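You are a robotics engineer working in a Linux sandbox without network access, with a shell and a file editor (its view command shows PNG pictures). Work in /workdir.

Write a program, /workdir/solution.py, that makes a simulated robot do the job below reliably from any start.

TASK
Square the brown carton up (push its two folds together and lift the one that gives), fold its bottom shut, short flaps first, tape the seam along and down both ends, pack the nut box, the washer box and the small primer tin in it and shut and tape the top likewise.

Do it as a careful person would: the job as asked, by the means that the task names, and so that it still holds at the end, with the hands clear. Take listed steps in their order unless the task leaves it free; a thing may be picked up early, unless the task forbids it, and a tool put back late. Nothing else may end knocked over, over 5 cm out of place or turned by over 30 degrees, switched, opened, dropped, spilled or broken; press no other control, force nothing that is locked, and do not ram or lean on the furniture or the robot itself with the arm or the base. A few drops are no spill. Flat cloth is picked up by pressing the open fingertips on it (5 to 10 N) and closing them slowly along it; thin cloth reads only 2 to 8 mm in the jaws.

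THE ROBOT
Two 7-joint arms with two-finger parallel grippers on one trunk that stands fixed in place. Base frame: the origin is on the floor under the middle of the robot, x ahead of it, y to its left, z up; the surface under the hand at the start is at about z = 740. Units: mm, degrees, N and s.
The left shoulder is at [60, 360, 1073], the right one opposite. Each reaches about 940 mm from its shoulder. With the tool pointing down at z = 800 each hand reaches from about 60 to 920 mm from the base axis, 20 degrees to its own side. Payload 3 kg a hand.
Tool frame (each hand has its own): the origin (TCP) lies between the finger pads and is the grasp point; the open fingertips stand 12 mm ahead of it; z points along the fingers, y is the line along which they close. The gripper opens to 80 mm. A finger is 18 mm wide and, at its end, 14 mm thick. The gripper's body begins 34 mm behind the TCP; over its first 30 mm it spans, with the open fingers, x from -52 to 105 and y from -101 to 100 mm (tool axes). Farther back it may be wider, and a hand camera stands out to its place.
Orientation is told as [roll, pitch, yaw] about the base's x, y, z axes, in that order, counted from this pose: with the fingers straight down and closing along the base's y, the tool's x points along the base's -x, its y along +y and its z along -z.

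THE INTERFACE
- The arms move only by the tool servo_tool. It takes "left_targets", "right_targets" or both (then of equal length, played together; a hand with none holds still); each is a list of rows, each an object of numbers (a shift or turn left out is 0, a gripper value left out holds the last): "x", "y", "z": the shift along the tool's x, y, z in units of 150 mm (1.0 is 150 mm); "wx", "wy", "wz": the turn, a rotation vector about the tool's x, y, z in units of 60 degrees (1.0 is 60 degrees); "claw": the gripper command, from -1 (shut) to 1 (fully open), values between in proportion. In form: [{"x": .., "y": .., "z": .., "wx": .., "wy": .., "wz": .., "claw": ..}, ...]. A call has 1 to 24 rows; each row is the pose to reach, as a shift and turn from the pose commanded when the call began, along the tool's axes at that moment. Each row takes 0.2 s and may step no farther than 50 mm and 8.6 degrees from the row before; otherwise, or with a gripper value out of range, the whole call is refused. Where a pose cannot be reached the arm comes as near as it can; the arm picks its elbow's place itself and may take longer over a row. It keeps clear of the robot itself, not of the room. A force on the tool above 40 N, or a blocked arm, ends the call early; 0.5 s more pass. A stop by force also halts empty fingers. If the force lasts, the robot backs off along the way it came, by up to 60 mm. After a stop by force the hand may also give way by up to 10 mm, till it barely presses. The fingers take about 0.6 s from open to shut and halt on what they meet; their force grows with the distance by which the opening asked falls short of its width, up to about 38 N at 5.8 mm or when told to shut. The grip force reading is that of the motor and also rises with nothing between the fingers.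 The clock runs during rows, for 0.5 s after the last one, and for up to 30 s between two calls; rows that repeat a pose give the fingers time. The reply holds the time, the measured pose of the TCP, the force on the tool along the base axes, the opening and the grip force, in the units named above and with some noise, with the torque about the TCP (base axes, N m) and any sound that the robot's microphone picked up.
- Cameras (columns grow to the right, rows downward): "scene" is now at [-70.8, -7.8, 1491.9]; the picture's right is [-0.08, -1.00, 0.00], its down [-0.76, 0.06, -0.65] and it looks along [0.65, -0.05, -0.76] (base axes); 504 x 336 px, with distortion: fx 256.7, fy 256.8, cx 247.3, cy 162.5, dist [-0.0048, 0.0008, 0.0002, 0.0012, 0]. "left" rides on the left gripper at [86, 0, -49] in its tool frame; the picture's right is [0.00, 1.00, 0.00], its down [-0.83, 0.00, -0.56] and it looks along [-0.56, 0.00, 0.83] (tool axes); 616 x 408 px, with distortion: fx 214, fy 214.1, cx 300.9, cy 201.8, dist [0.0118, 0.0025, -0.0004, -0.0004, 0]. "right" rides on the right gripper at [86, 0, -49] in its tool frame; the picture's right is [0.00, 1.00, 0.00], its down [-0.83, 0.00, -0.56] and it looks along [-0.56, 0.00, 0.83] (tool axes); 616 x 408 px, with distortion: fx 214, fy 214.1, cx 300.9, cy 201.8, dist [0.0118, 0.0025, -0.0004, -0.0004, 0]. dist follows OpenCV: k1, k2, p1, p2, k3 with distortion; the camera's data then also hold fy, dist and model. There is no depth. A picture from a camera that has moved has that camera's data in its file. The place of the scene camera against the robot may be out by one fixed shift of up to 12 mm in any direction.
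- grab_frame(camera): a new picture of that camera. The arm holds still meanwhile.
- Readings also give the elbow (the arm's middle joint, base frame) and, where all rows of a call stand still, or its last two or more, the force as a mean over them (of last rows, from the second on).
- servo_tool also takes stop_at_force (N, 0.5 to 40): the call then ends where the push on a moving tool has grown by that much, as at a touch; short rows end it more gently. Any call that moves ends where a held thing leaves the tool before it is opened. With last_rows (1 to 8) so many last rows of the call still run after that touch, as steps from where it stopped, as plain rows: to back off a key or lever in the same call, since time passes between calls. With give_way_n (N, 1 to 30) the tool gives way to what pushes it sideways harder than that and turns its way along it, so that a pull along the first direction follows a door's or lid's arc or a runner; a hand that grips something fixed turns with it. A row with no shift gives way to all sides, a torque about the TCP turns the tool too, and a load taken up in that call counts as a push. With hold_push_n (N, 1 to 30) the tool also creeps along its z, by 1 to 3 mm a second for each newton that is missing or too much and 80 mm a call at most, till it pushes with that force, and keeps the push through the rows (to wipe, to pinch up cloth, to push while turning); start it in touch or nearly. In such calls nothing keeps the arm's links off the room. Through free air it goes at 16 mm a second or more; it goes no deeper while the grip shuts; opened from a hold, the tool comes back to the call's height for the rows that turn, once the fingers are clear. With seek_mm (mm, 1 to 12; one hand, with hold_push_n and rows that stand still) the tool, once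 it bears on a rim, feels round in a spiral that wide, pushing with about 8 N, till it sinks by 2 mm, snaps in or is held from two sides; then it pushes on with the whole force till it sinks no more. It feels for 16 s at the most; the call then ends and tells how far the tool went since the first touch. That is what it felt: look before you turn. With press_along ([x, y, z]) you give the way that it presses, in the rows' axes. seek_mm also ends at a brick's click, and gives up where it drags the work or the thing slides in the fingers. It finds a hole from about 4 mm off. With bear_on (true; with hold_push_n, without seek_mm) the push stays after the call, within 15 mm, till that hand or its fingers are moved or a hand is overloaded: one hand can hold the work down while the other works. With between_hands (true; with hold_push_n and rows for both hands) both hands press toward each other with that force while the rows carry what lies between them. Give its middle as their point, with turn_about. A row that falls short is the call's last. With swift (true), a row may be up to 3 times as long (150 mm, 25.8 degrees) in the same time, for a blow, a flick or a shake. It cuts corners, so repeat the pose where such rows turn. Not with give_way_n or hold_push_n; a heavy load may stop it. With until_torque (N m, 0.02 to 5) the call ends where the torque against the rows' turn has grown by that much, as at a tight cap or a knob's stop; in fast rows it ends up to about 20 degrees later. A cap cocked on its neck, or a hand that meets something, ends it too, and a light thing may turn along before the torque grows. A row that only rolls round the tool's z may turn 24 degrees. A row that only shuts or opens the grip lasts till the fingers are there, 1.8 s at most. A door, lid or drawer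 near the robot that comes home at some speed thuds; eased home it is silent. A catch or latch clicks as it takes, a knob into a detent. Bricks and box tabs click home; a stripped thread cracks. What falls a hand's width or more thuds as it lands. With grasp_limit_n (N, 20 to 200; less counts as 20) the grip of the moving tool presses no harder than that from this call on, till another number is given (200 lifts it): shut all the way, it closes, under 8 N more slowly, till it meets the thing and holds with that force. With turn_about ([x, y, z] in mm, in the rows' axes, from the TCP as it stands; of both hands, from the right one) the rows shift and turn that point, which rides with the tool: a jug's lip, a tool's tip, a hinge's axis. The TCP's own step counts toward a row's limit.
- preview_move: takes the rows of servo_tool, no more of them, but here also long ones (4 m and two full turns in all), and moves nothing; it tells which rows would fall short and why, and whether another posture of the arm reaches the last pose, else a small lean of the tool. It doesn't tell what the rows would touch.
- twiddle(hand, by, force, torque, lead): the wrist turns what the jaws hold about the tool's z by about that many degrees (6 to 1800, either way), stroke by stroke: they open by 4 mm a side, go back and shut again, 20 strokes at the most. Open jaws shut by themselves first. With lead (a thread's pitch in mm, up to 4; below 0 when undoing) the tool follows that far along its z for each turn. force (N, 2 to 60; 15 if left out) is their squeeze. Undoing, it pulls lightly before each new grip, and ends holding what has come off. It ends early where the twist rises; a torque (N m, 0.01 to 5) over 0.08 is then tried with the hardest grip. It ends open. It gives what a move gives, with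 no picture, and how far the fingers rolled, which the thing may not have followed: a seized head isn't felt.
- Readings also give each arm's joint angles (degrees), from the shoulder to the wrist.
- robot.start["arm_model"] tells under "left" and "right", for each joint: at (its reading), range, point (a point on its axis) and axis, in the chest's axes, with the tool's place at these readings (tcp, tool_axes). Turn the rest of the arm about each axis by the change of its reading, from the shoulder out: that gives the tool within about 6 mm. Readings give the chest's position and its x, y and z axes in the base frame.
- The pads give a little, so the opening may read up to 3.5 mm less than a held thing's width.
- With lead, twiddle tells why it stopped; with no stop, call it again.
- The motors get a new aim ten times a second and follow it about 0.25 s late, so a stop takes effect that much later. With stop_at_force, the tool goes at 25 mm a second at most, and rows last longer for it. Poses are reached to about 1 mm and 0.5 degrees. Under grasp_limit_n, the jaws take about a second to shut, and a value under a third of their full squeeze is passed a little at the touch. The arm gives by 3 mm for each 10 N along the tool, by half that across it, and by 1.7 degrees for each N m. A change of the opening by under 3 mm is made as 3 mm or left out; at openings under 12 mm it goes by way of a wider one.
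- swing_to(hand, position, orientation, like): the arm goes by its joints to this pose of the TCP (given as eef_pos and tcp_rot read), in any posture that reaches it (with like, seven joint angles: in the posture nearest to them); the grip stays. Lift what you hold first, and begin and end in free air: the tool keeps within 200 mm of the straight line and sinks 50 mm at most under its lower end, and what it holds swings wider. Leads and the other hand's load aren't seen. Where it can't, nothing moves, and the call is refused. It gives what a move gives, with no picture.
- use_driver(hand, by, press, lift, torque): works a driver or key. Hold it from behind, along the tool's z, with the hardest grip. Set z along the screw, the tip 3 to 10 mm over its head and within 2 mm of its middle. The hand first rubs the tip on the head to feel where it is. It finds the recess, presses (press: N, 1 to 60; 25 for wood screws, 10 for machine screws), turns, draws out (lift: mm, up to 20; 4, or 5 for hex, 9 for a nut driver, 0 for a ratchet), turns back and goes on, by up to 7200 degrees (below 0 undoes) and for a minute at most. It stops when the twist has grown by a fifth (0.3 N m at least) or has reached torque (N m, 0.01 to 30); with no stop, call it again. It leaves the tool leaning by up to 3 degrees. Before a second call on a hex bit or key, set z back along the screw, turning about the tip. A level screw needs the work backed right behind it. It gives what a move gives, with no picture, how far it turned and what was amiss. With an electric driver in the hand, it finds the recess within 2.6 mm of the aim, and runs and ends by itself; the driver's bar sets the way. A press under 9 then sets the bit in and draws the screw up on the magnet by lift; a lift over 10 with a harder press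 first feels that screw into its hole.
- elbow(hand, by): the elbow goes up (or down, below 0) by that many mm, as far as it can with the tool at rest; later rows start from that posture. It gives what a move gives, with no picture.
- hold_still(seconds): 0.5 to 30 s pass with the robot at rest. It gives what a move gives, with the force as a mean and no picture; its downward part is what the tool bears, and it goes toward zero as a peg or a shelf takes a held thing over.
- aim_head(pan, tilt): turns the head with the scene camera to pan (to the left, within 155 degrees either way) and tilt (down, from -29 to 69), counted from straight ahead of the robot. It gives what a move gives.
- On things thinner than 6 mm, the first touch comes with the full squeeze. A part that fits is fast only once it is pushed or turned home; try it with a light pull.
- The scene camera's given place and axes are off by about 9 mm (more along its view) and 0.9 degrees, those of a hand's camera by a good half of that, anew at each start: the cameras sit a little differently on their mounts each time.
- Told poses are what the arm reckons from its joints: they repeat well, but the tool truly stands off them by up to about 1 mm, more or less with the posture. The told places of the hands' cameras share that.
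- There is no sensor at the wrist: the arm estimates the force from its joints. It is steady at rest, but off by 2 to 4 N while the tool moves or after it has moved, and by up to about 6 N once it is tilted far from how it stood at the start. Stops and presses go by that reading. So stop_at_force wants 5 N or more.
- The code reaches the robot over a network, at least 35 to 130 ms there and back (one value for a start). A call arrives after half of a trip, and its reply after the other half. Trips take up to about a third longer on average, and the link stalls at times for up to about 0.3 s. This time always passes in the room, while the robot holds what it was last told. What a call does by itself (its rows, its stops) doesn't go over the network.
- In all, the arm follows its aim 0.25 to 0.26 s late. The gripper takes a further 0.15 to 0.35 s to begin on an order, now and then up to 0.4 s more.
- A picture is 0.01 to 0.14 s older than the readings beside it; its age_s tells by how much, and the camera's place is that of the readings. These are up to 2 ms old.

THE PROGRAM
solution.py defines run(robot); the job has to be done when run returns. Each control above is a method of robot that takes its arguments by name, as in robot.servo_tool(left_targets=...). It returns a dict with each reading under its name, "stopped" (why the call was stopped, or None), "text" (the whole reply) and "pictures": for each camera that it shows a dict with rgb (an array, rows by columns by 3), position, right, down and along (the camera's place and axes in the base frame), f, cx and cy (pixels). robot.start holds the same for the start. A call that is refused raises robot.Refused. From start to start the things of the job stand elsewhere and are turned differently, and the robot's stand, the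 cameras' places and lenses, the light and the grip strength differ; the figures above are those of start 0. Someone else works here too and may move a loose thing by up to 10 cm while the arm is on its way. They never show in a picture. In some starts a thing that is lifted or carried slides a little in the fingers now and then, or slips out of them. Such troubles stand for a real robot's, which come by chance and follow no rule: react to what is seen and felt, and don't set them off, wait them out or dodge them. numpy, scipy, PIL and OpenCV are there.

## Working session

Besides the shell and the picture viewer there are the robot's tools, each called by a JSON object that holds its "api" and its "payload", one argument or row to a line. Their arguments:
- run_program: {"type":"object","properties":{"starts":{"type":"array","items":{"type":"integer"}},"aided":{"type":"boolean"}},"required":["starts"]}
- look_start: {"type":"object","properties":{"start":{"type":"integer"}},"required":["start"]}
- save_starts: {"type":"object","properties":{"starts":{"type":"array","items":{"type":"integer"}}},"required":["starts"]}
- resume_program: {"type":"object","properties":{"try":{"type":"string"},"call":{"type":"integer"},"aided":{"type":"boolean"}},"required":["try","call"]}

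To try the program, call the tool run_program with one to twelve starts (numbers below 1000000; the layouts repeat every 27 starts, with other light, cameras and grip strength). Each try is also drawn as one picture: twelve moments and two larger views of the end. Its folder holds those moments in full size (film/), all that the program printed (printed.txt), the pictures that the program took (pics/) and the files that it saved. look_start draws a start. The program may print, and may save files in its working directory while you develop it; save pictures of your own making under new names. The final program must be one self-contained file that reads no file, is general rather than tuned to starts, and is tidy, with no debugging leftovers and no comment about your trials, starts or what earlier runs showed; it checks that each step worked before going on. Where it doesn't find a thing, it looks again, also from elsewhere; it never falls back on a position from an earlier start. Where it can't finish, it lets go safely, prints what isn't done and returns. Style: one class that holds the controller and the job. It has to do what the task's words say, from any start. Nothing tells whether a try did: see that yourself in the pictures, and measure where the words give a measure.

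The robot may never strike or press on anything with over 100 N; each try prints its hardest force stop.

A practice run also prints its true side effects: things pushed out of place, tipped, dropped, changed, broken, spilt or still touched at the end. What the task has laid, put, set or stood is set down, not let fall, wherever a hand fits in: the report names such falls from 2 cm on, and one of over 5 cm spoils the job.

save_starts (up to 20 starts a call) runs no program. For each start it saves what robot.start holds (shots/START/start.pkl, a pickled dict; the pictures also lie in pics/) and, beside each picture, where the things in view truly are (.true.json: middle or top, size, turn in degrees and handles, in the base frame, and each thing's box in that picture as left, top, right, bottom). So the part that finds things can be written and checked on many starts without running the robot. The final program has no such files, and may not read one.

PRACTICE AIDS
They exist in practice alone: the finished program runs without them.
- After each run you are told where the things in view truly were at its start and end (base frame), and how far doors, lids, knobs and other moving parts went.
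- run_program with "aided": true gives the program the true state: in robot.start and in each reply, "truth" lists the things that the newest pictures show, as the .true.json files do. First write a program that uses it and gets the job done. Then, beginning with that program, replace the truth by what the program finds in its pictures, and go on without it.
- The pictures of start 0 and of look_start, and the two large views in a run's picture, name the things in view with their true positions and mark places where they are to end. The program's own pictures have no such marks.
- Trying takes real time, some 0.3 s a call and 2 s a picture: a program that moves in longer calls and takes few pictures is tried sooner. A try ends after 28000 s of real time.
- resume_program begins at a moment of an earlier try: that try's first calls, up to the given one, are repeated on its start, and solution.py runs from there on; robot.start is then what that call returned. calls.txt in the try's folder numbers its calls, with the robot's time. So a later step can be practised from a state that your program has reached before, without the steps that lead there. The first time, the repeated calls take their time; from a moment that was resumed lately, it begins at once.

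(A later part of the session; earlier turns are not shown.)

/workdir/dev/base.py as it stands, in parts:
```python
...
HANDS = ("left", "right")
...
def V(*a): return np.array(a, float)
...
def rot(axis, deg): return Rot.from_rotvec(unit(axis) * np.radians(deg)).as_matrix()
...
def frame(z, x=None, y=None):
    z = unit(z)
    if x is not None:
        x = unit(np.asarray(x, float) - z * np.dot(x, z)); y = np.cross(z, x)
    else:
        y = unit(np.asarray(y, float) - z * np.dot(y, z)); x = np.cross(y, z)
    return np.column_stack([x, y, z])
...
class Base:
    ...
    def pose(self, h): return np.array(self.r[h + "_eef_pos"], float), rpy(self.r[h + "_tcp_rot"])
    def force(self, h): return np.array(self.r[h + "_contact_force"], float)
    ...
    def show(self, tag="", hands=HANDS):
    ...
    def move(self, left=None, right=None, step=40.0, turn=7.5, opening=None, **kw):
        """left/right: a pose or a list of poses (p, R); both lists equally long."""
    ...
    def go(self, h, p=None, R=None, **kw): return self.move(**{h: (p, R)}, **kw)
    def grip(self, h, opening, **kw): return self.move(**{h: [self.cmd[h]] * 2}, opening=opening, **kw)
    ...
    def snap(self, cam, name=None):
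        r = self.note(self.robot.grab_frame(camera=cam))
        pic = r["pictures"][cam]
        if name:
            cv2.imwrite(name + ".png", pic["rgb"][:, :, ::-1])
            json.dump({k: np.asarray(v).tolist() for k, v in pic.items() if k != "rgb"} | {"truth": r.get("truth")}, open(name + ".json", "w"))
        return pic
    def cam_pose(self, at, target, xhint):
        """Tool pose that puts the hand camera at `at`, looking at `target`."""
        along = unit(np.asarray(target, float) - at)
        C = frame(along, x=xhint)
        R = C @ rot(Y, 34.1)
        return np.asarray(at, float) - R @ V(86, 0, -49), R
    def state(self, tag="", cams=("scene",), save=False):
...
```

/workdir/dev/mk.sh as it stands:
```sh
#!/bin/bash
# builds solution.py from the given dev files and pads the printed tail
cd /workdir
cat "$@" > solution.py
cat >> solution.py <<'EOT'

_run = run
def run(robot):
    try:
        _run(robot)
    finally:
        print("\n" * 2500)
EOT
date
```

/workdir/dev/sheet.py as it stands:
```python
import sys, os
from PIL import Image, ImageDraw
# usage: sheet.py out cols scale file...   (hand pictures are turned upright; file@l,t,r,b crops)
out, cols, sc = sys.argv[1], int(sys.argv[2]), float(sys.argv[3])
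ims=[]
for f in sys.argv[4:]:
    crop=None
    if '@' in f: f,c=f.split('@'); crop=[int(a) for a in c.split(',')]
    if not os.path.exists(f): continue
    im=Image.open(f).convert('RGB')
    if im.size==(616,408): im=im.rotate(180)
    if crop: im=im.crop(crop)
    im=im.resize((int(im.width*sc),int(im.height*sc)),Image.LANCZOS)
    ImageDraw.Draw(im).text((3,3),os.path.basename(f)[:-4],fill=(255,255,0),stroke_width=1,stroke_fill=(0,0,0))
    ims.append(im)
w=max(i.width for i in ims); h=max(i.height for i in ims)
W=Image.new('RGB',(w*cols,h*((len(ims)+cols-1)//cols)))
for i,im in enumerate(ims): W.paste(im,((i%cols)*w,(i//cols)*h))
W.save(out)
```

```bash
cd /workdir; R=$(ls -d runs/* | tail -1); grep . $R/printed.txt | sed 's/[A-Z][BT]=-\?0 //g; s/carton.*tNone//' | cut -c1-190; tail -3 $R/calls.txt; python3 dev/sheet.py pics/a.png 3 1.0 $R/{lift_r,t0,t2,t3,t5,u125,v1,drag_r,end_s}.png
```

```text
[5.4] grip
    r p[ 561.  -664.4  769. ] e[ 0.  -0.4  0. ] r[0.  0.1 1.2] F[-1.1  0.6  2. ] T[0.09, 0.29, -0.09] o22.0 g31.2 q[-22, 36, -8, 117, 11, 28, -40]
   TRUE grip: BW=178 RW=2 |  gun:[599, -646, 769] y1.0 t0
[8.0] lift
    r p[ 560.9 -664.4  969.3] e[-0.1 -0.4  0.3] r[-0.2  0.5  1.1] F[ 0.6  2.  -5. ] T[-0.23, 0.29, 0.06] o22.0 g31.2 q[-19, 14, -13, 117, 3, 50, -35]
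   TRUE lift: BW=178 RW=2 |  gun:[599, -646, 969] y1.0 t0
[13.6] up
    l p[ 629.1 -141.4  824.8] e[0. 0. 0.] r[  0.7  18.7 -87.5] F[-2.9  7.8 -0.8] T[-0.88, -0.09, 0.09] o80.0 g0.1 q[42, 78, 9, 26, -22, 90, -39]
    r p[ 702.  -242.6  987.5] e[0. 0. 0.] r[87.6 80.1 -2.5] F[ 2.8 -2.6 -5.3] T[-0.21, -0.39, 0.17] o22.0 g31.3 q[-16, 39, 9, 98, 79, 92, 34]
    left hand out of reach, approached as far as the arm can: row 23 (row 23: the arm is stretched; short by 11.0 mm and 2.0 degrees) | the left wrist leant on something, up to 4 N
   TRUE up: BW=178 LW=2 |  gun:[726, -243, 954] y0.0 t90
[16.2] hold
    l p[ 629.6 -149.7  762.9] e[-0.4  0.3  6.9] r[  0.3   0.3 -90.3] F[-0.4  0.3  9.2] T[-0.15, -0.15, 0.17] o79.5 g0.1 q[32, 66, 16, 62, -18, 54, -41]
    r p[ 700.2 -239.4  988. ] e[-1.8  3.2  0.5] r[90.3 80.2  0.3] F[ 1.2  3.7 -5.7] T[0.08, -0.06, 0.32] o22.0 g30.8 q[-16, 38, 9, 98, 80, 92, 34]
t0 F [ 0.2  3.3 -5. ] T [0.07, -0.16, 0.17] o 22.0 roller [ 698.8 -236.1  773.9] None []
4 [-0.3  0.3  0.9]
2 [-0.3  0.5  0.8]
0 [-0.3  0.2  1.1]
-2 [-0.4  0.   5.9]
t1 F [-0.2  3.3  0.9] T [0.04, -0.14, 0.14] o 22.0 roller [ 699.4 -236.   765.1] None []
t2 F [1.5 3.7 2.5] T [0.09, -0.21, 0.26] o 22.0 roller [ 685.3 -235.4  765.3] None []
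t3 F [1.2 3.8 2.7] T [0.15, -0.31, 0.09] o 22.0 roller [ 660.5 -236.1  765.6] None []
t4 F [2.2 3.3 2.4] T [0.3, -0.22, 0.3] o 22.0 roller [ 620.3 -236.3  765.6] None []
t5 F [3.  3.9 2. ] T [0.16, -0.38, 0.33] o 22.0 roller [ 580.8 -237.2  765.6] None []
   TRUE drag: BW=178 LW=2 |  gun:[604, -238, 914] y-2.0 t90
u110 F [-1.4  3.2 -0.1] T [-0.04, 0.28, 0.02] o 22.0 roller [ 577.3 -236.4  764.9] None []
u125 F [ 0.   4.2 -1.5] T [-0.09, -0.01, 0.26] o 21.9 roller [ 578.  -235.5  764.7] None []
v1 F [ 0.2  4.2 -7.9] T [0.41, -0.22, 0.08] o 22.0 roller [ 569.5 -237.1  793.8] None []
   TRUE end: BW=178 LW=2 |  gun:[691, -238, 881] y-179.0 t90
34 34.0 s grab_frame
35 34.1 s grab_frame
36 34.2 s grab_frame
```

View /workdir/pics/a.png

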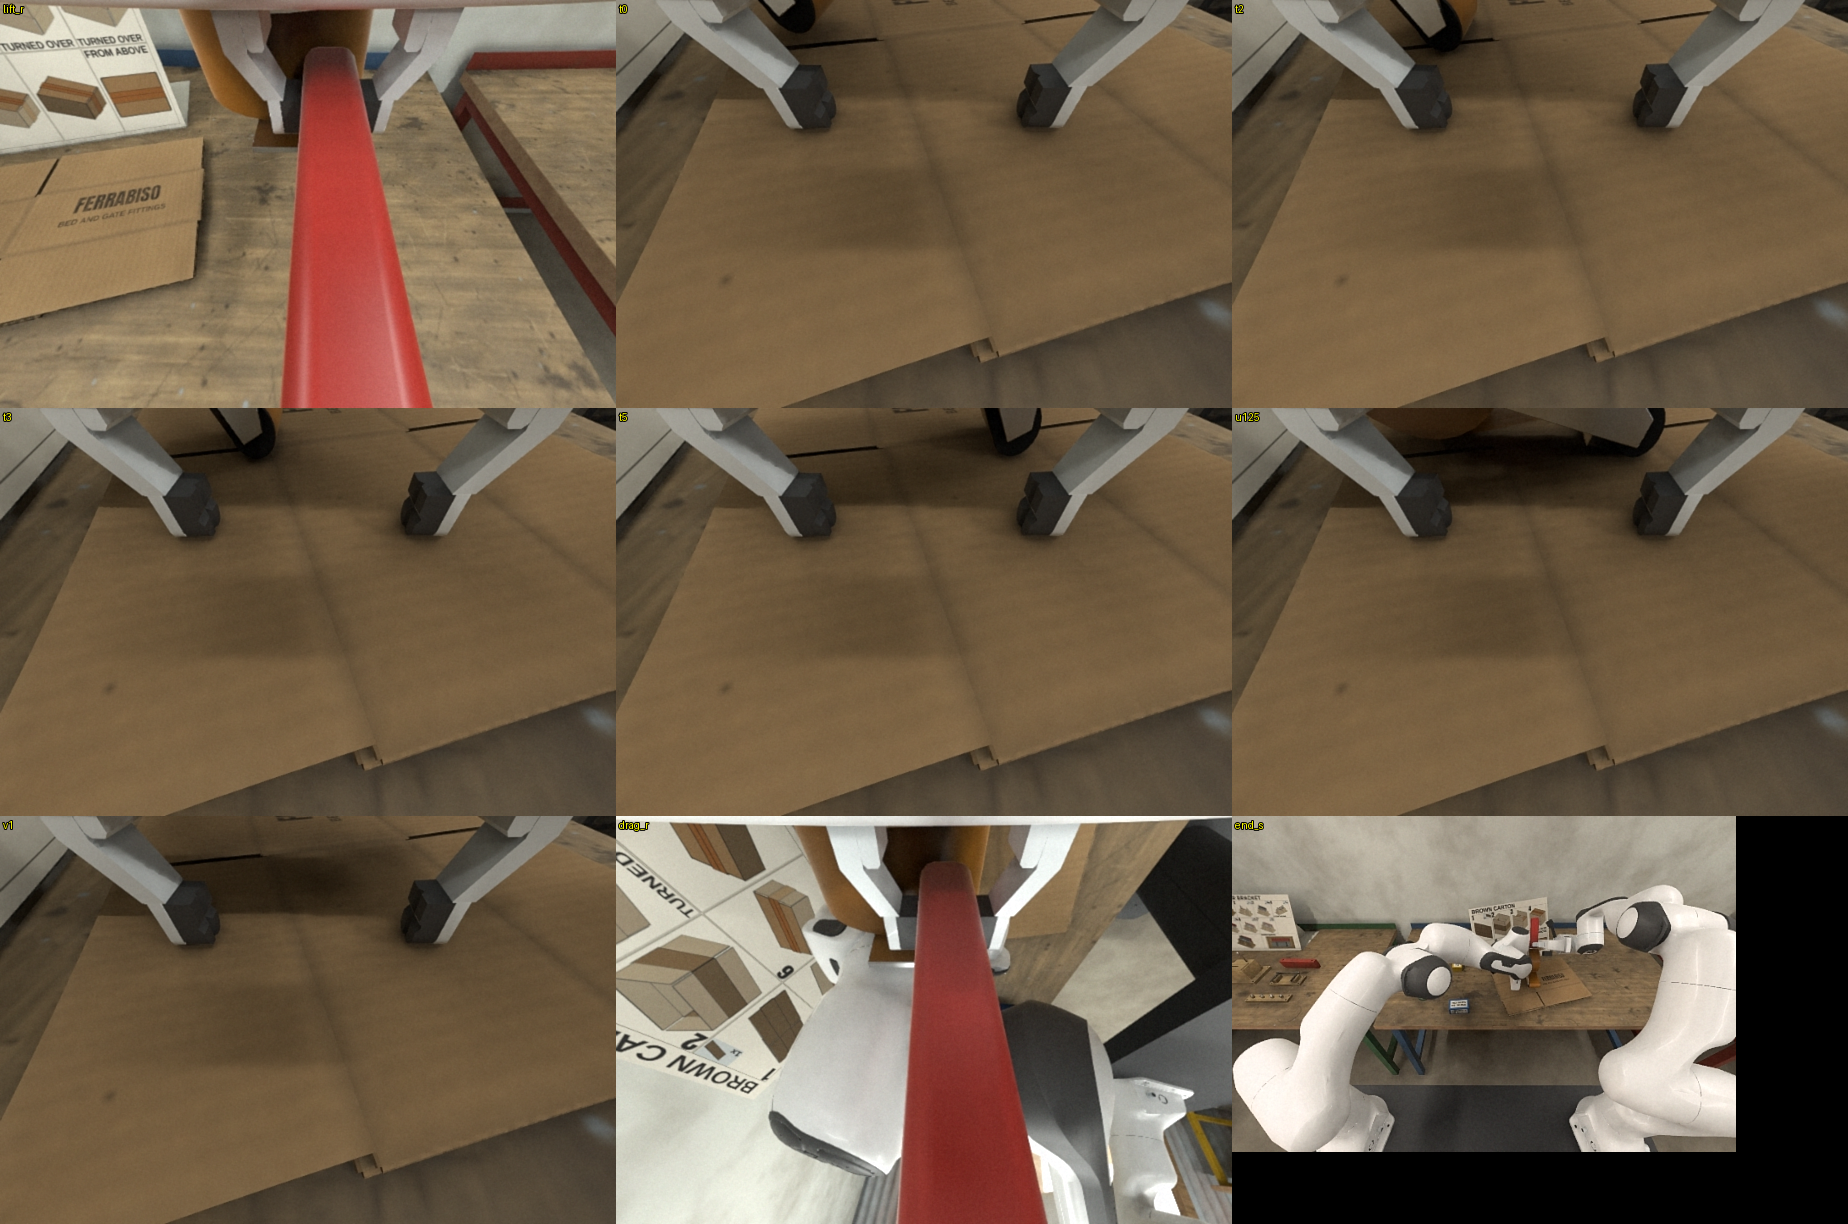

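```bash
cd /workdir; cat > dev/e8.py <<'EOF'
ROLLER = V(-179.5, -32.5, 0)
def gun_pose(c, T, phi):
    hd = np.cos(np.radians(phi)) * T + np.sin(np.radians(phi)) * Z
    R = frame(np.cross(T, Z), x=hd)
    return c - R @ ROLLER, R
def run(robot):
    b = Base(robot)
    b.go("left", V(610, -110, 820))
    p, R = b.cam_pose(V(610, -90, 830), V(610, -240, 790), -Z)
    b.go("left", p, R); b.show("look")
    def line(tag):
        print(tag, "F", b.force("right"), "T", b.r["right_ft_torque"], "o", b.r["right_opening"], "roller", b.pose("right")[0] + b.pose("right")[1] @ ROLLER, b.r["stopped"], [l for l in b.r["text"].split("\n") if "sound" in l or "heard" in l]); b.state(tag, ["left"], True)
    line("w0")
    c = b.pose("right")[0] + b.pose("right")[1] @ ROLLER
    b.move(right=gun_pose(c + 20 * Z, -X, 125), step=6); line("w1")
    b.move(right=gun_pose(c + 20 * Z - 30 * X, -X, 125), step=6); line("w2")
    b.move(right=gun_pose(c + 20 * Z - 60 * X, -X, 140), step=6); line("w3")
EOF
dev/mk.sh dev/base.py dev/e8.py
```

```text
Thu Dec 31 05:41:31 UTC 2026
```

{"api": "resume_program", "payload": {
  "try": "011_start6",
  "call": 36,
  "aided": true
}}

```text
start 6: the program ran to its end; ended at 42 s after 9 calls; force stops 0; side effects: parcel gun is still touched; picture: runs/012_start6/film.png
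truly, at the start (base frame, mm): brown carton middle [597.0, -196.0, 742.0], turned -75.0 degrees; nut box middle [475.0, 95.0, 759.0], turned -86.0 degrees; brown carton inside top [554.0, -207.0, 828.0], turned -75.0 degrees; washer box middle [745.0, 122.0, 756.0], turned 1.0 degrees; small primer tin middle [546.0, 265.0, 760.0], turned 28.0 degrees; brown carton back bottom flap middle [550.0, -384.0, 752.0], turned to 0.0 degrees (shut 90.0, open 0.0); brown carton back wall middle [641.0, -360.0, 752.0], turned to 178.0 degrees (shut 90.0, open 0.0); brown carton front bottom flap middle [507.0, -220.0, 742.0], turned to 0.0 degrees (shut 90.0, open 0.0); brown carton back top flap middle [732.0, -336.0, 752.0], turned to 0.0 degrees (shut 90.0, open 0.0); brown carton left bottom flap middle [501.0, -185.0, 749.0], turned to 0.0 degrees (shut 90.0, open 0.0); brown carton left wall middle [588.0, -162.0, 749.0], turned to 2.0 degrees (shut 90.0, open 0.0); red tape gun middle [599.0, -646.0, 769.0], turned 1.0 degrees; brown carton front top flap middle [688.0, -171.0, 742.0], turned to 0.0 degrees (shut 90.0, open 0.0); brown carton left top flap middle [675.0, -139.0, 749.0], turned to 0.0 degrees (shut 90.0, open 0.0)
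truly, at the end (base frame, mm): brown carton middle [597.0, -195.0, 742.0], turned -75.0 degrees; nut box middle [475.0, 95.0, 759.0], turned -86.0 degrees; brown carton inside top [554.0, -207.0, 828.0], turned -75.0 degrees; washer box middle [745.0, 122.0, 756.0], turned 1.0 degrees; small primer tin middle [546.0, 265.0, 760.0], turned 28.0 degrees; red tape gun middle [651.0, -237.0, 866.0], turned -179.0 degrees; brown carton left wall middle [588.0, -162.0, 749.0], turned to 2.0 degrees (shut 90.0, open 0.0); brown carton left top flap middle [675.0, -138.0, 748.0], turned to 0.3 degrees (shut 90.0, open 0.0); brown carton front top flap middle [688.0, -171.0, 742.0], turned to -0.0 degrees (shut 90.0, open 0.0); brown carton left bottom flap middle [501.0, -185.0, 749.0], turned to 0.0 degrees (shut 90.0, open 0.0); brown carton front bottom flap middle [507.0, -220.0, 742.0], turned to 0.0 degrees (shut 90.0, open 0.0); brown carton back top flap middle [732.0, -335.0, 751.0], turned to 0.4 degrees (shut 90.0, open 0.0); brown carton back wall middle [641.0, -360.0, 752.0], turned to 178.0 degrees (shut 90.0, open 0.0); brown carton back bottom flap middle [550.0, -384.0, 752.0], turned to 0.0 degrees (shut 90.0, open 0.0); carton leaflet middle [875.0, -157.0, 873.0], turned -73.0 degrees
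truly, parts that move: brown carton back bottom flap turns from 90 (shut) to 0 (open) degrees: 0 at the start, 0 to 0 on the way, 0 at the end; brown carton back wall turns from 90 (shut) to 0 (open) degrees: 178 at the start, 178 to 178 on the way, 178 at the end; brown carton front bottom flap turns from 90 (shut) to 0 (open) degrees: 0 at the start, 0 to 0 on the way, 0 at the end; brown carton back top flap turns from 90 (shut) to 0 (open) degrees: 0 at the start, 0 to 0.5 on the way, 0.4 at the end; brown carton left bottom flap turns from 90 (shut) to 0 (open) degrees: 0 at the start, 0 to 0 on the way, 0 at the end; brown carton left wall turns from 90 (shut) to 0 (open) degrees: 2 at the start, 2 to 2 on the way, 2 at the end; brown carton front top flap turns from 90 (shut) to 0 (open) degrees: 0 at the start, 0 to 0 on the way, -0 at the end; brown carton left top flap turns from 90 (shut) to 0 (open) degrees: 0 at the start, 0 to 0.3 on the way, 0.3 at the end
```

```bash
cd /workdir; R=$(ls -d runs/* | tail -1); grep . $R/printed.txt | sed 's/[A-Z][BT]=-\?0 //g; s/inside.*tNone//' | cut -c1-190; tail -3 $R/calls.txt; python3 dev/sheet.py pics/a.png 2 1.2 $R/w?_l.png
```

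```text
[37.2] look
    l p[ 609.6 -186.2  843.6] e[-0.4  0.9 -5.8] r[ -0.3 -40.5 -89.8] F[ 0.8  2.  -0.6] T[-0.16, 0.1, 0.15] o80.0 g0.1 q[7, 61, 44, 90, -3, 18, -62]
    r p[ 699.2 -237.2  922.1] e[ 0.3  0.1 -0.3] r[-90.6  55.  179.7] F[-0.1  3.8 -6.1] T[0.19, -0.35, 0.13] o22.0 g30.9 q[-15, 46, 9, 95, 79, 91, 74]
w0 F [-0.1  3.8 -6.1] T [0.19, -0.35, 0.13] o 22.0 roller [ 569.6 -236.9  793.7] None []
   TRUE w0: BW=178 LW=2 |  gun:[692, -238, 881] y-179.0 t90
w1 F [-0.1  3.9 -6.8] T [0.32, -0.34, -0.08] o 22.0 roller [ 569.7 -236.1  812.8] None []
   TRUE w1: BW=178 LW=2 |  gun:[692, -237, 900] y-179.0 t90
w2 F [ 0.9  3.4 -5.4] T [0.16, -0.28, 0.21] o 22.0 roller [ 539.7 -236.7  813. ] None []
   TRUE w2: BW=178 LW=2 |  gun:[662, -237, 900] y-179.0 t90
w3 F [ 0.9  4.5 -4.6] T [-0.07, -0.32, 0.33] o 22.0 roller [ 510.4 -236.5  812.6] None []
   TRUE w3: BW=178 LW=2 |  gun:[651, -237, 866] y-179.0 t90
43 40.4 s grab_frame
44 42.4 s servo_tool
45 42.4 s grab_frame
```

View /workdir/pics/a.png

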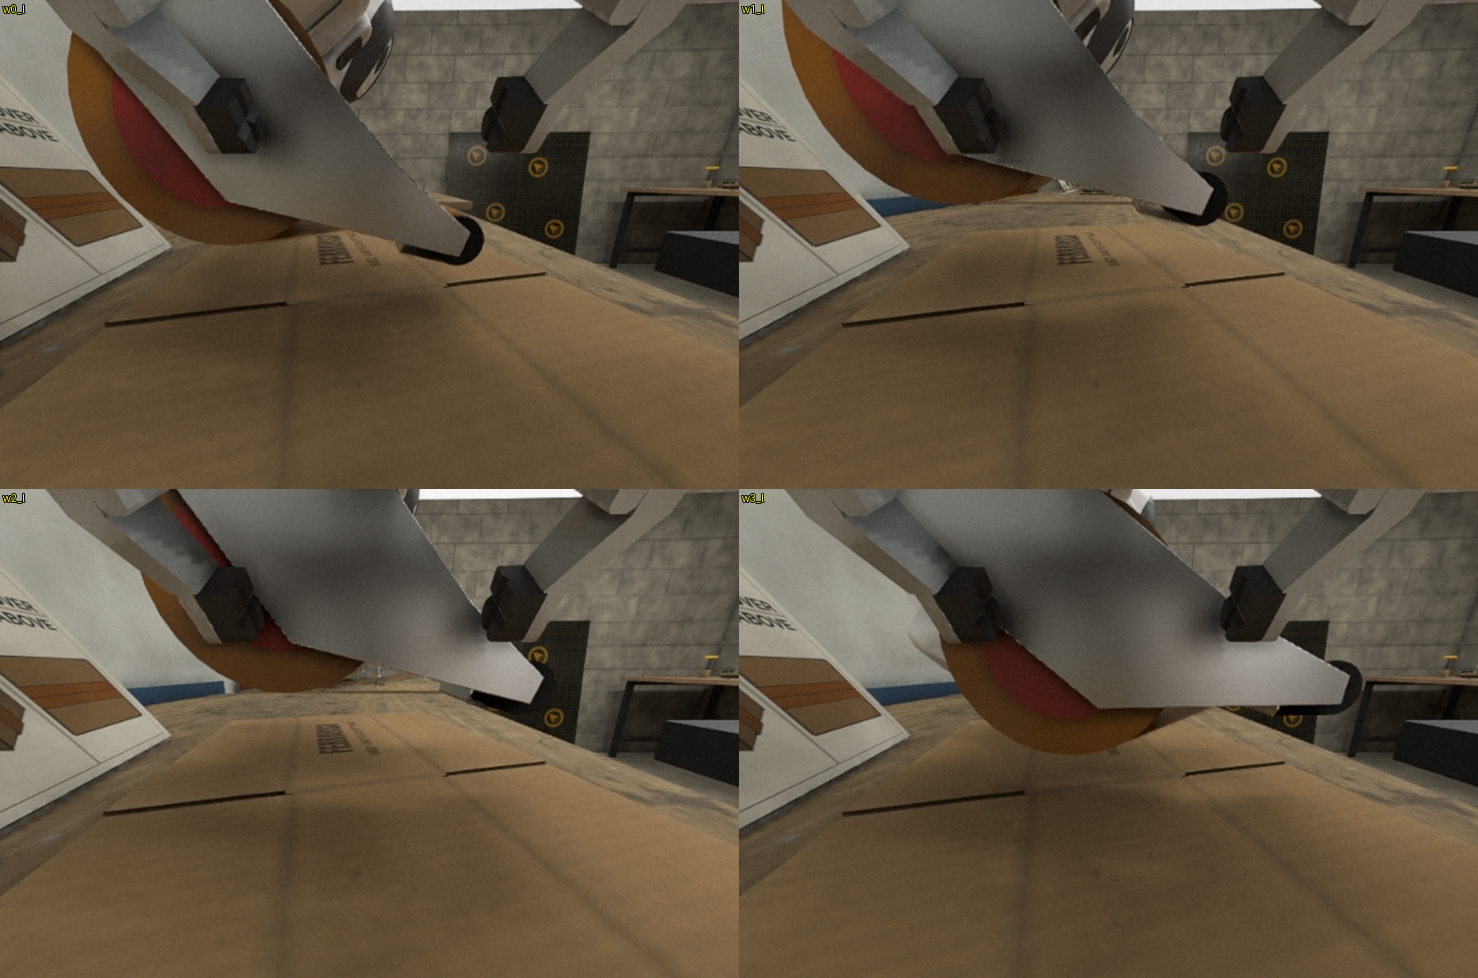

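```bash
cd /workdir; cat > dev/e8.py <<'EOF'
ROLLER = V(-179.5, -32.5, 0)
def gun_pose(c, T, phi):
    hd = np.cos(np.radians(phi)) * T + np.sin(np.radians(phi)) * Z
    R = frame(np.cross(T, Z), x=hd)
    return c - R @ ROLLER, R
def run(robot):
    b = Base(robot)
    b.go("left", V(560, -10, 860))
    p, R = b.cam_pose(V(540, 30, 880), V(588, -162, 770), -Z)
    b.go("left", p, R); b.show("look")
    def line(tag):
        print(tag, "F", b.force("right"), "T", b.r["right_ft_torque"], "o", b.r["right_opening"], "roller", b.pose("right")[0] + b.pose("right")[1] @ ROLLER, b.r["stopped"], [l for l in b.r["text"].split("\n")[15:] if not l.startswith(("chest","head","right j"))]); b.snap("left", tag)
    T = rot(Z, 15) @ -X
    for k, (S, phi, F) in enumerate([(V(610, -156, 750.5 + 12), 90, 6), (V(610, -156, 750.5 + 12), 80, 20), (V(610, -156, 750.5 + 12), 122, 6), (V(610, -156, 750.5 + 12), 50, 8)]):
        b.move(right=gun_pose(S + 40 * Z, T, phi))
        b.move(right=gun_pose(S + 6 * Z, T, phi), step=10)
        F0 = b.force("right")
        for d in range(2, -24, -2):
            b.move(right=gun_pose(S + d * Z, T, phi))
            if (b.force("right") - F0)[2] > F: break
        S = S + d * Z; print(d, F0)
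        line(f"k{k}_0")
        b.move(right=gun_pose(S + 50 * T, T, phi), step=6); line(f"k{k}_1")
        b.move(right=gun_pose(S + 50 * T + 30 * Z, T, phi), step=6); line(f"k{k}_2")
EOF
dev/mk.sh dev/base.py dev/e8.py
```

```text
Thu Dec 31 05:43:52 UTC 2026
```

{"api": "resume_program", "payload": {
  "try": "011_start6",
  "call": 36,
  "aided": true
}}

```text
start 6: the program ran to its end; ended at 80 s after 47 calls; force stops 0; side effects: parcel gun is still touched; picture: runs/013_start6/film.png
truly, at the start (base frame, mm): brown carton middle [597.0, -196.0, 742.0], turned -75.0 degrees; nut box middle [475.0, 95.0, 759.0], turned -86.0 degrees; brown carton inside top [554.0, -207.0, 828.0], turned -75.0 degrees; washer box middle [745.0, 122.0, 756.0], turned 1.0 degrees; small primer tin middle [546.0, 265.0, 760.0], turned 28.0 degrees; brown carton back bottom flap middle [550.0, -384.0, 752.0], turned to 0.0 degrees (shut 90.0, open 0.0); brown carton back wall middle [641.0, -360.0, 752.0], turned to 178.0 degrees (shut 90.0, open 0.0); brown carton front bottom flap middle [507.0, -220.0, 742.0], turned to 0.0 degrees (shut 90.0, open 0.0); brown carton back top flap middle [732.0, -336.0, 752.0], turned to 0.0 degrees (shut 90.0, open 0.0); brown carton left bottom flap middle [501.0, -185.0, 749.0], turned to 0.0 degrees (shut 90.0, open 0.0); brown carton left wall middle [588.0, -162.0, 749.0], turned to 2.0 degrees (shut 90.0, open 0.0); red tape gun middle [599.0, -646.0, 769.0], turned 1.0 degrees; brown carton front top flap middle [688.0, -171.0, 742.0], turned to 0.0 degrees (shut 90.0, open 0.0); brown carton left top flap middle [675.0, -139.0, 749.0], turned to 0.0 degrees (shut 90.0, open 0.0)
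truly, at the end (base frame, mm): brown carton middle [596.0, -194.0, 742.0], turned -75.0 degrees; nut box middle [475.0, 95.0, 759.0], turned -86.0 degrees; washer box middle [745.0, 122.0, 756.0], turned 1.0 degrees; small primer tin middle [546.0, 265.0, 760.0], turned 28.0 degrees; red tape gun middle [511.0, -183.0, 928.0], turned 13.0 degrees; brown carton left wall middle [586.0, -160.0, 749.0], turned to 2.0 degrees (shut 90.0, open 0.0); brown carton left top flap middle [673.0, -136.0, 748.0], turned to 0.2 degrees (shut 90.0, open 0.0); brown carton left bottom flap middle [500.0, -184.0, 749.0], turned to 0.0 degrees (shut 90.0, open 0.0); brown carton front top flap middle [686.0, -169.0, 742.0], turned to 0.0 degrees (shut 90.0, open 0.0); brown carton front bottom flap middle [505.0, -219.0, 742.0], turned to 0.0 degrees (shut 90.0, open 0.0); brown carton back bottom flap middle [550.0, -383.0, 752.0], turned to 0.0 degrees (shut 90.0, open 0.0); brown carton back wall middle [641.0, -358.0, 752.0], turned to 178.0 degrees (shut 90.0, open 0.0); carton leaflet middle [875.0, -157.0, 873.0], turned -73.0 degrees; brown carton back top flap middle [731.0, -333.0, 751.0], turned to 0.4 degrees (shut 90.0, open 0.0)
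truly, parts that move: brown carton back bottom flap turns from 90 (shut) to 0 (open) degrees: 0 at the start, 0 to 0 on the way, 0 at the end; brown carton back wall turns from 90 (shut) to 0 (open) degrees: 178 at the start, 178 to 178 on the way, 178 at the end; brown carton front bottom flap turns from 90 (shut) to 0 (open) degrees: 0 at the start, 0 to 0 on the way, 0 at the end; brown carton back top flap turns from 90 (shut) to 0 (open) degrees: 0 at the start, 0 to 0.4 on the way, 0.4 at the end; brown carton left bottom flap turns from 90 (shut) to 0 (open) degrees: 0 at the start, 0 to 0 on the way, 0 at the end; brown carton left wall turns from 90 (shut) to 0 (open) degrees: 2 at the start, 2 to 2 on the way, 2 at the end; brown carton front top flap turns from 90 (shut) to 0 (open) degrees: 0 at the start, 0 to 0 on the way, 0 at the end; brown carton left top flap turns from 90 (shut) to 0 (open) degrees: 0 at the start, 0 to 0.3 on the way, 0.2 at the end
```

```bash
cd /workdir; R=$(ls -d runs/* | tail -1); grep . $R/printed.txt | sed 's/[A-Z][BT]=-\?0 //g; s/inside.*tNone//' | cut -c1-190; tail -1 $R/calls.txt; python3 dev/sheet.py pics/a.png 2 2 $(for k in 0 1 2 3; do echo $R/k${k}_1.png@130,80,530,260  $R/k${k}_2.png@130,80,530,260; done)
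```

```text
[37.5] look
    l p[563.5 -66.  870.4] e[-0.5 -0.1 -4.7] r[ -0.3 -26.2 -75.8] F[-0.8  0.6 -1.6] T[-0.12, 0.14, 0.08] o80.0 g0.0 q[6, 34, 33, 118, 1, 13, -46]
    r p[ 698.9 -236.8  921.9] e[ 0.   0.5 -0.5] r[-90.6  55.1 179.7] F[ 0.   3.8 -5.3] T[0.19, -0.33, 0.18] o22.0 g30.7 q[-15, 46, 9, 95, 79, 91, 74]
-2 [ 0.4  2.9 -4.1]
k0_0 F [0.8 4.2 4.5] T [-0.27, -0.05, 0.38] o 22.0 roller [ 610.5 -155.2  763.1] None ['right_joint angles: [-9.9, 42.7, 11.9, 98.3, 72.6, 94.4, 40.1]', 'right_elbow: [333.0, -390.1, 1250.0]
k0_1 F [1.8 5.  3.7] T [-0.08, 0.01, 0.35] o 22.0 roller [ 562.  -168.5  762.9] None ['right_joint angles: [-11.6, 36.2, 11.6, 109.5, 72.1, 94.5, 35.1]', 'right_elbow: [310.1, -394.0, 1279.9
k0_2 F [-0.1  4.6 -7.3] T [0.31, -0.07, 0.09] o 22.0 roller [ 561.1 -167.6  789.9] None ['right_joint angles: [-12.1, 32.9, 12.0, 110.8, 72.7, 95.3, 37.0]', 'right_elbow: [297.9, -393.1, 129
-8 [ 0.6  4.5 -4.3]
k1_0 F [-1.2  4.6 19.8] T [-0.37, 0.24, 0.45] o 22.0 roller [ 610.4 -154.9  762.9] None ['right_joint angles: [-11.5, 38.4, 12.5, 105.5, 71.9, 94.0, 27.4]', 'right_elbow: [318.0, -393.9, 127
k1_1 F [ 3.4  6.7 18.5] T [0.1, -0.74, 0.38] o 22.0 roller [ 568.8 -165.3  762.9] None ['right_joint angles: [-13.2, 32.5, 12.2, 115.5, 71.4, 94.4, 21.4]', 'right_elbow: [296.2, -397.0, 1296
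k1_2 F [ 0.6  4.6 -6.4] T [0.09, -0.18, 0.26] o 22.0 roller [ 562.  -168.2  783.6] None ['right_joint angles: [-13.7, 29.6, 12.5, 116.8, 71.8, 95.4, 24.2]', 'right_elbow: [284.1, -396.0, 130
-4 [ 0.6  3.4 -4.4]
k2_0 F [1.3 3.9 3.3] T [-0.42, 0.38, 0.39] o 21.9 roller [ 608.2 -156.   762. ] None ['right_joint angles: [-5.7, 62.9, 11.7, 69.6, 72.1, 94.6, 81.7]', 'right_elbow: [378.0, -375.0, 1144.9]'
k2_1 F [2.4 4.2 0.9] T [0.14, 0.65, 0.42] o 21.9 roller [ 559.3 -168.9  761.7] None ['right_joint angles: [-6.5, 54.0, 9.8, 85.5, 73.2, 94.5, 74.6]', 'right_elbow: [363.0, -381.0, 1193.0]']
k2_2 F [-0.1  4.  -6.8] T [0.28, -0.27, 0.12] o 22.0 roller [ 561.7 -168.2  787.8] None ['right_joint angles: [-7.1, 50.4, 10.4, 87.5, 73.4, 94.8, 74.8]', 'right_elbow: [355.1, -382.0, 1212.
-4 [ 0.1  3.4 -4.4]
k3_0 F [-1.   3.5  5.4] T [-0.06, -0.73, 0.36] o 22.0 roller [ 613.9 -154.4  763.2] None ['right_joint angles: [-15.7, 31.3, 13.0, 122.6, 69.3, 92.9, -14.0]', 'right_elbow: [289.0, -404.9, 1
k3_1 F [1.4 4.4 2. ] T [0.41, -0.85, 0.48] o 21.9 roller [ 566.3 -167.   762.7] None ['right_joint angles: [-17.3, 26.5, 12.3, 131.2, 68.0, 93.4, -18.5]', 'right_elbow: [269.1, -406.0, 1319.
k3_2 F [ 0.7  3.9 -6.9] T [0.14, 0.0, 0.15] o 22.0 roller [ 561.8 -167.8  787.9] None ['right_joint angles: [-17.6, 22.2, 12.5, 132.7, 68.9, 95.0, -14.6]', 'right_elbow: [250.0, -402.2, 1334
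83 80.0 s grab_frame
```

View /workdir/pics/a.png

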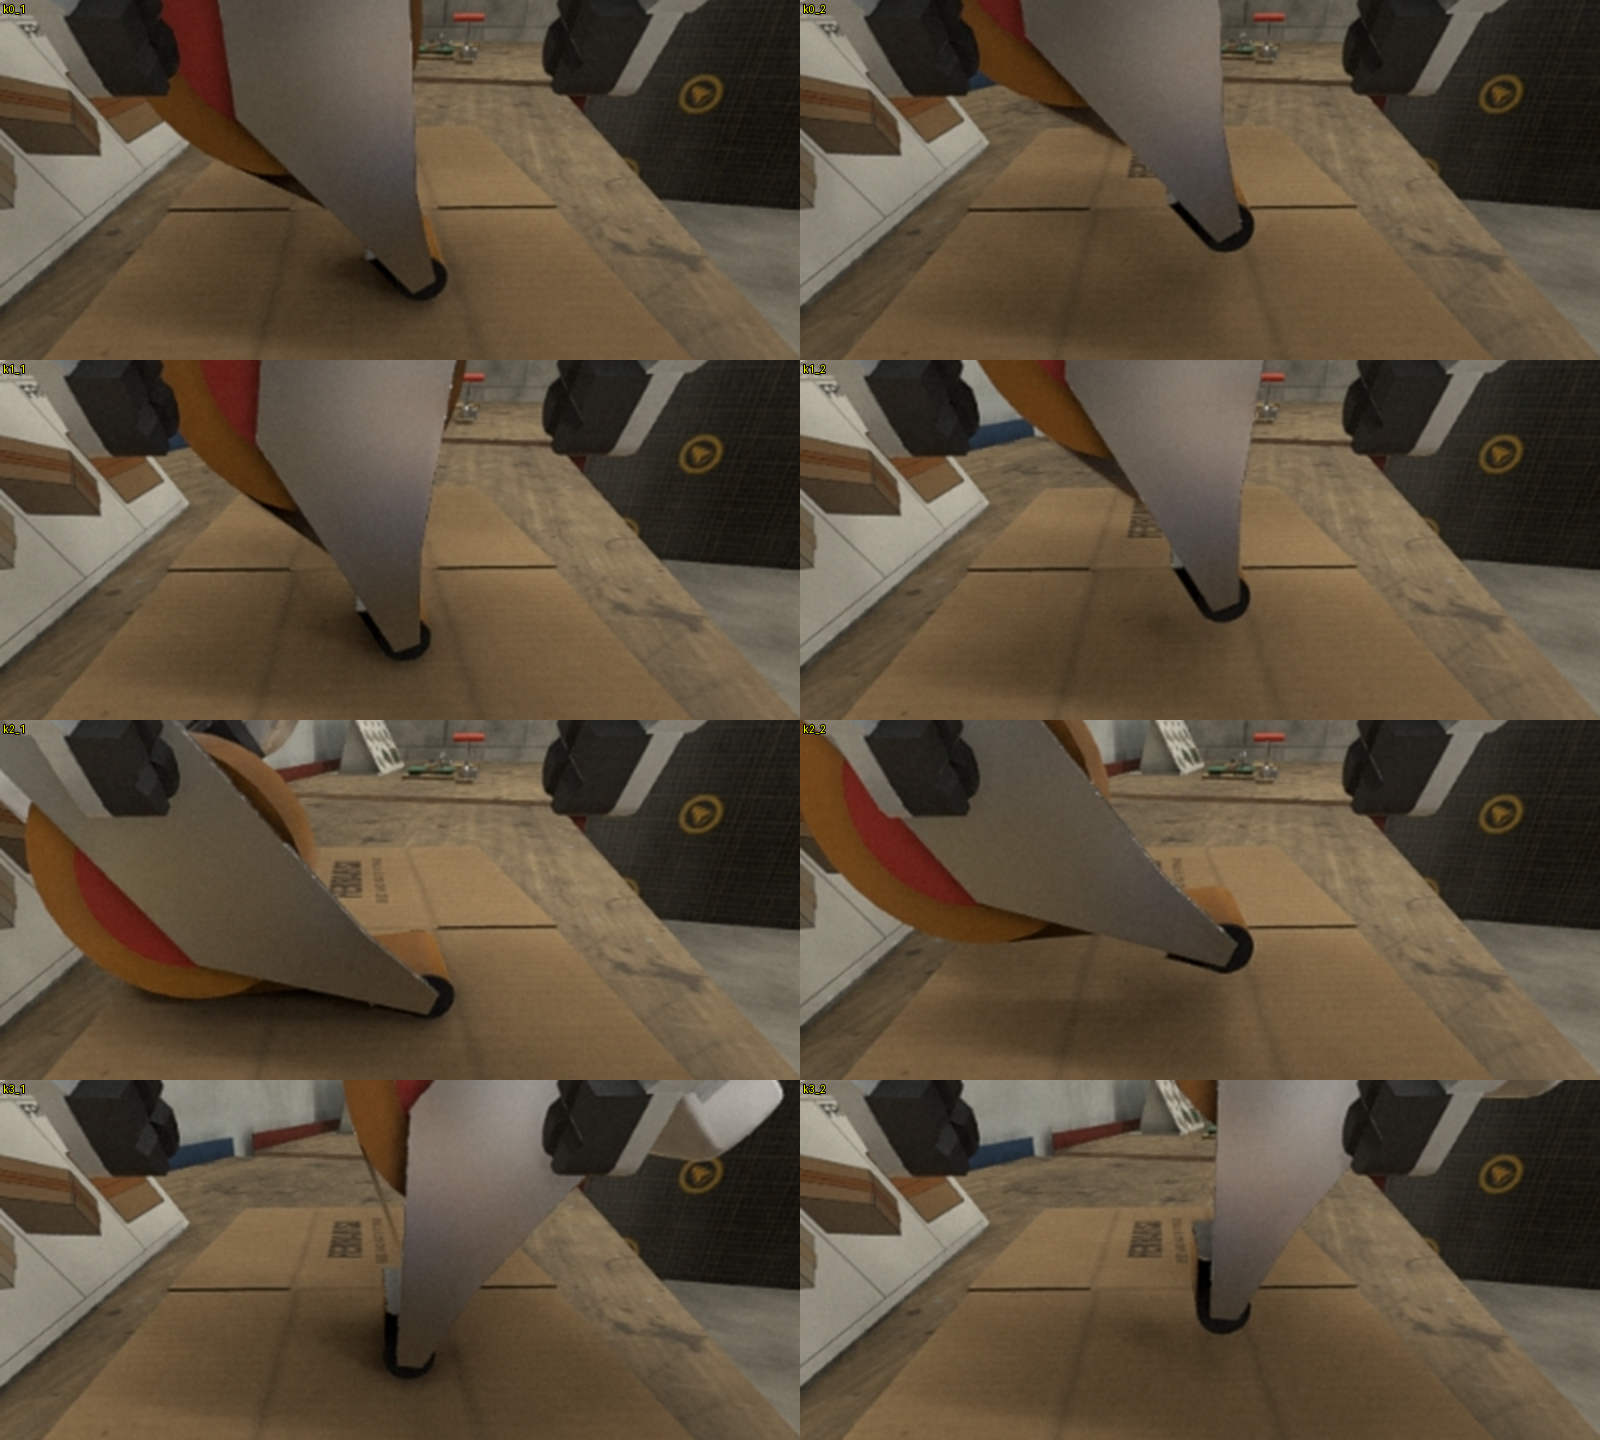

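```bash
cd /workdir; cat > dev/p1.py <<'EOF'
def cs(a): return np.cos(np.radians(a)), np.sin(np.radians(a))
def line(b, tag, cams=("scene",), save=True):
    r = b.r
    print(f"[{r['time_s']:.0f}] {tag} FL{b.force('left')} FR{b.force('right')} o {r['left_opening']} {r['right_opening']} qL{[round(a) for a in r['left_joint angles']]} qR{[round(a) for a in r['right_joint angles']]}",
          [l[:150] for l in r["text"].split("\n") if l.strip() and not l.startswith(("time_s", "left_", "right_", "chest", "head", "stops so")) and "joints allow" not in l])
    if cams: return b.state(tag, cams, save)
def open_tube(b):
    C = b.truth["brown carton"]; c = V(*C["centre"]); c[2] = 740
    u = rot(Z, C["yaw"]) @ X; n = rot(Z, C["yaw"]) @ Y
    A = c - 120 * u; H = c + 120 * u + 3.3 * Z
    RL = frame(-Z, x=-u); RR = frame(-Z, x=-n)
    def poses(a, sq=None):
        c_, s = cs(a)
        if sq is None: sq = np.interp(a, [2, 7, 15, 35], [10, 10, 5, 0])
        Rr = rot(n, np.interp(a, [20, 40, 60, 72], [11, 16, 16, 8])) @ RR
        fold = H + 170 * (c_ * u + s * Z) + 3.3 * s * u
        pr = fold - Rr @ V(0, -40, np.interp(a, [60, 72], [5, 1.0])) - sq * u
        Rl = rot(n, -np.interp(a, [30, 60], [0, 20])) @ RL
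        pl = A + (sq - 18) * u + 3 * Z - Rl @ V(9, 0, 11)
        return (pl, Rl), (pr, Rr)
    L, R = poses(2, -8)
    b.move(left=(L[0] + 80 * Z, L[1]), right=(R[0] + 80 * Z, R[1]), opening=dict(left=50, right=80))
    b.move(left=L, right=R); line(b, "down", ())
    L, R = poses(2); b.move(left=L, right=R, step=4); line(b, "squeeze", ("right",))
    def to(a0, a):
        P = [poses(x) for x in np.linspace(a0, a, max(3, int(abs(a - a0) / 3)))]
        b.move(left=[p[0] for p in P], right=[p[1] for p in P], step=10); line(b, f"a{a}", ("right", "left"))
    to(2, 20); to(20, 60); to(60, 72)
    P = [poses(x) for x in np.linspace(72, 90, 6)]
    L = b.cmd["left"]
    b.move(left=[(L[0] - k * 6 * u + k * 3 * Z, L[1]) for k in range(1, 7)], right=[p[1] for p in P]); seen = line(b, "a90", ("left", "right", "scene"))
    return c, u, n
def grip_flaps(b, c, u, n):
    c_, s = cs(22)
    Rg = frame(c_ * n - s * Z, x=-Z)
    for h, sg in (("left", -1), ("right", 1)):
        p = c + sg * 121.6 * u + 103 * Z - 118 * n
        p0, R_ = b.cmd[h]
        if h == "left": way = [(p0 + 120 * Z - 30 * u, R_), (p - 60 * n - 90 * u + 30 * Z, Rg), (p - 50 * n + 10 * Z, Rg)]
        else: way = [(p0 + 25 * Z + 10 * u, R_), (p0 + 40 * Z - 190 * n + 40 * u, R_), (p - 50 * n + 10 * Z, Rg)]
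        b.move(**{h: way}, opening=80); line(b, "pre_" + h, (h,))
        b.go(h, p, Rg, step=15); b.grip(h, 0, grasp_limit_n=25); line(b, "grip_" + h, (h,))
def run(robot):
    b = Base(robot)
    c, u, n = open_tube(b)
    grip_flaps(b, c, u, n)
    m0 = c + 88.3 * Z
    rel = {h: b.cmd[h] for h in HANDS}
    def carry(m, pitch, yaw=0, shear=0):
        out = {}
        Q = rot(Z, yaw) @ rot(u, -pitch)
        S = rot(n, -shear)
        for h, sg in (("left", -1), ("right", 1)):
            w = m0 + sg * 120 * u
            out[h] = (m + Q @ (sg * 120 * u + S @ (rel[h][0] - w)), Q @ S @ rel[h][1])
        return out
    def path(W):
        P = [carry(*w) for w in W]
        return b.move(left=[p["left"] for p in P], right=[p["right"] for p in P], step=25, turn=6)
    goal = V(560, -200, 740 + 137.5)
    def height(a): c_, s = cs(a); return 740 + 88.3 * c_ + 137.5 * s + 15
    path([(np.r_[(m0 + (goal - m0) * a / 90)[:2], height(a)], a) for a in np.linspace(0, 90, 16)]); line(b, "upright", ("scene", "left"))
    m = goal + 15 * Z
    path([(m, 90, 0, a) for a in np.linspace(0, 55, 10)]); line(b, "over", ("scene", "left"))
    path([(m, 90, a * 60 / 55, 55 - a) for a in np.linspace(0, 55, 10)]); line(b, "back", ("scene", "left"))
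    path([(goal, 90, 60, 0)]); line(b, "set", ("scene", "left"))
    b.move(left=b.cmd["left"], right=b.cmd["right"], opening=70)
    path([(goal + 50 * Z, 90, 60, 0)]); line(b, "free", ("scene", "left", "right"))
EOF
dev/mk.sh dev/base.py dev/p1.py
cat > dev/log.sh <<'EOF'
#!/bin/bash
cd /workdir; R=$(ls -d runs/* | tail -1); grep . $R/printed.txt | sed 's/[A-Z][BT]=-\?0 //g; s/ tNone//; s/BW=[0-9]* //; s/, /,/g; s/\[ */[/g; s/  */ /g' | cut -c1-${1:-260}; echo $R $(tail -1 $R/calls.txt) $(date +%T)
EOF
chmod +x dev/log.sh
```

```text
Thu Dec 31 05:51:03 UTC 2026
```

{"api": "run_program", "payload": {
  "starts": [6],
  "aided": true
}}

```text
start 6: the program ran to its end; ended at 53 s after 44 calls; force stops 1, the hardest at 40 N; side effects: none; picture: runs/014_start6/film.png
truly, at the start (base frame, mm): brown carton middle [597.0, -196.0, 742.0], turned -75.0 degrees; nut box middle [475.0, 95.0, 759.0], turned -86.0 degrees; brown carton inside top [554.0, -207.0, 828.0], turned -75.0 degrees; washer box middle [745.0, 122.0, 756.0], turned 1.0 degrees; small primer tin middle [546.0, 265.0, 760.0], turned 28.0 degrees; brown carton back bottom flap middle [550.0, -384.0, 752.0], turned to 0.0 degrees (shut 90.0, open 0.0); brown carton back wall middle [641.0, -360.0, 752.0], turned to 178.0 degrees (shut 90.0, open 0.0); brown carton front bottom flap middle [507.0, -220.0, 742.0], turned to 0.0 degrees (shut 90.0, open 0.0); brown carton back top flap middle [732.0, -336.0, 752.0], turned to 0.0 degrees (shut 90.0, open 0.0); brown carton left bottom flap middle [501.0, -185.0, 749.0], turned to 0.0 degrees (shut 90.0, open 0.0); brown carton left wall middle [588.0, -162.0, 749.0], turned to 2.0 degrees (shut 90.0, open 0.0); red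 tape gun middle [599.0, -646.0, 769.0], turned 1.0 degrees; brown carton front top flap middle [688.0, -171.0, 742.0], turned to 0.0 degrees (shut 90.0, open 0.0); brown carton left top flap middle [675.0, -139.0, 749.0], turned to 0.0 degrees (shut 90.0, open 0.0)
truly, at the end (base frame, mm): brown carton middle [569.0, -94.0, 742.0], turned -75.0 degrees; nut box middle [475.0, 95.0, 759.0], turned -86.0 degrees; brown carton inside top [525.0, -105.0, 828.0], turned -75.0 degrees; washer box middle [745.0, 122.0, 756.0], turned 1.0 degrees; small primer tin middle [546.0, 265.0, 760.0], turned 28.0 degrees; brown carton back top flap middle [701.0, -221.0, 808.0], turned to 0.1 degrees (shut 90.0, open 0.0); brown carton back wall middle [610.0, -246.0, 808.0], turned to 158.4 degrees (shut 90.0, open 0.0); brown carton back bottom flap middle [520.0, -271.0, 808.0], turned to 0.1 degrees (shut 90.0, open 0.0); brown carton left bottom flap middle [471.0, -77.0, 777.0], turned to -0.0 degrees (shut 90.0, open 0.0); carton leaflet middle [875.0, -157.0, 873.0], turned -73.0 degrees; brown carton front bottom flap middle [478.0, -118.0, 742.0], turned to 0.1 degrees (shut 90.0, open 0.0); brown carton left wall middle [557.0, -53.0, 777.0], turned to 21.6 degrees (shut 90.0, open 0.0); brown carton right bottom flap middle [535.0, -310.0, 773.0], turned to -0.0 degrees (shut 90.0, open 0.0); brown carton left top flap middle [644.0, -30.0, 777.0], turned to -0.0 degrees (shut 90.0, open 0.0); brown carton front top flap middle [659.0, -69.0, 742.0], turned to 0.0 degrees (shut 90.0, open 0.0)
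truly, parts that move: brown carton back bottom flap turns from 90 (shut) to 0 (open) degrees: 0 at the start, 0 to 0.1 on the way, 0.1 at the end; brown carton back wall turns from 90 (shut) to 0 (open) degrees: 178 at the start, 100.4 to 178 on the way, 158.4 at the end; brown carton front bottom flap turns from 90 (shut) to 0 (open) degrees: 0 at the start, 0 to 0.2 on the way, 0.1 at the end; brown carton back top flap turns from 90 (shut) to 0 (open) degrees: 0 at the start, 0 to 0.1 on the way, 0.1 at the end; brown carton left bottom flap turns from 90 (shut) to 0 (open) degrees: 0 at the start, 0 to 0 on the way, -0 at the end; brown carton left wall turns from 90 (shut) to 0 (open) degrees: 2 at the start, 2 to 79.6 on the way, 21.6 at the end; brown carton front top flap turns from 90 (shut) to 0 (open) degrees: 0 at the start, 0 to 0.1 on the way, 0 at the end; brown carton left top flap turns from 90 (shut) to 0 (open) degrees: 0 at the start, 0 to 0 on the way, -0 at the end
```

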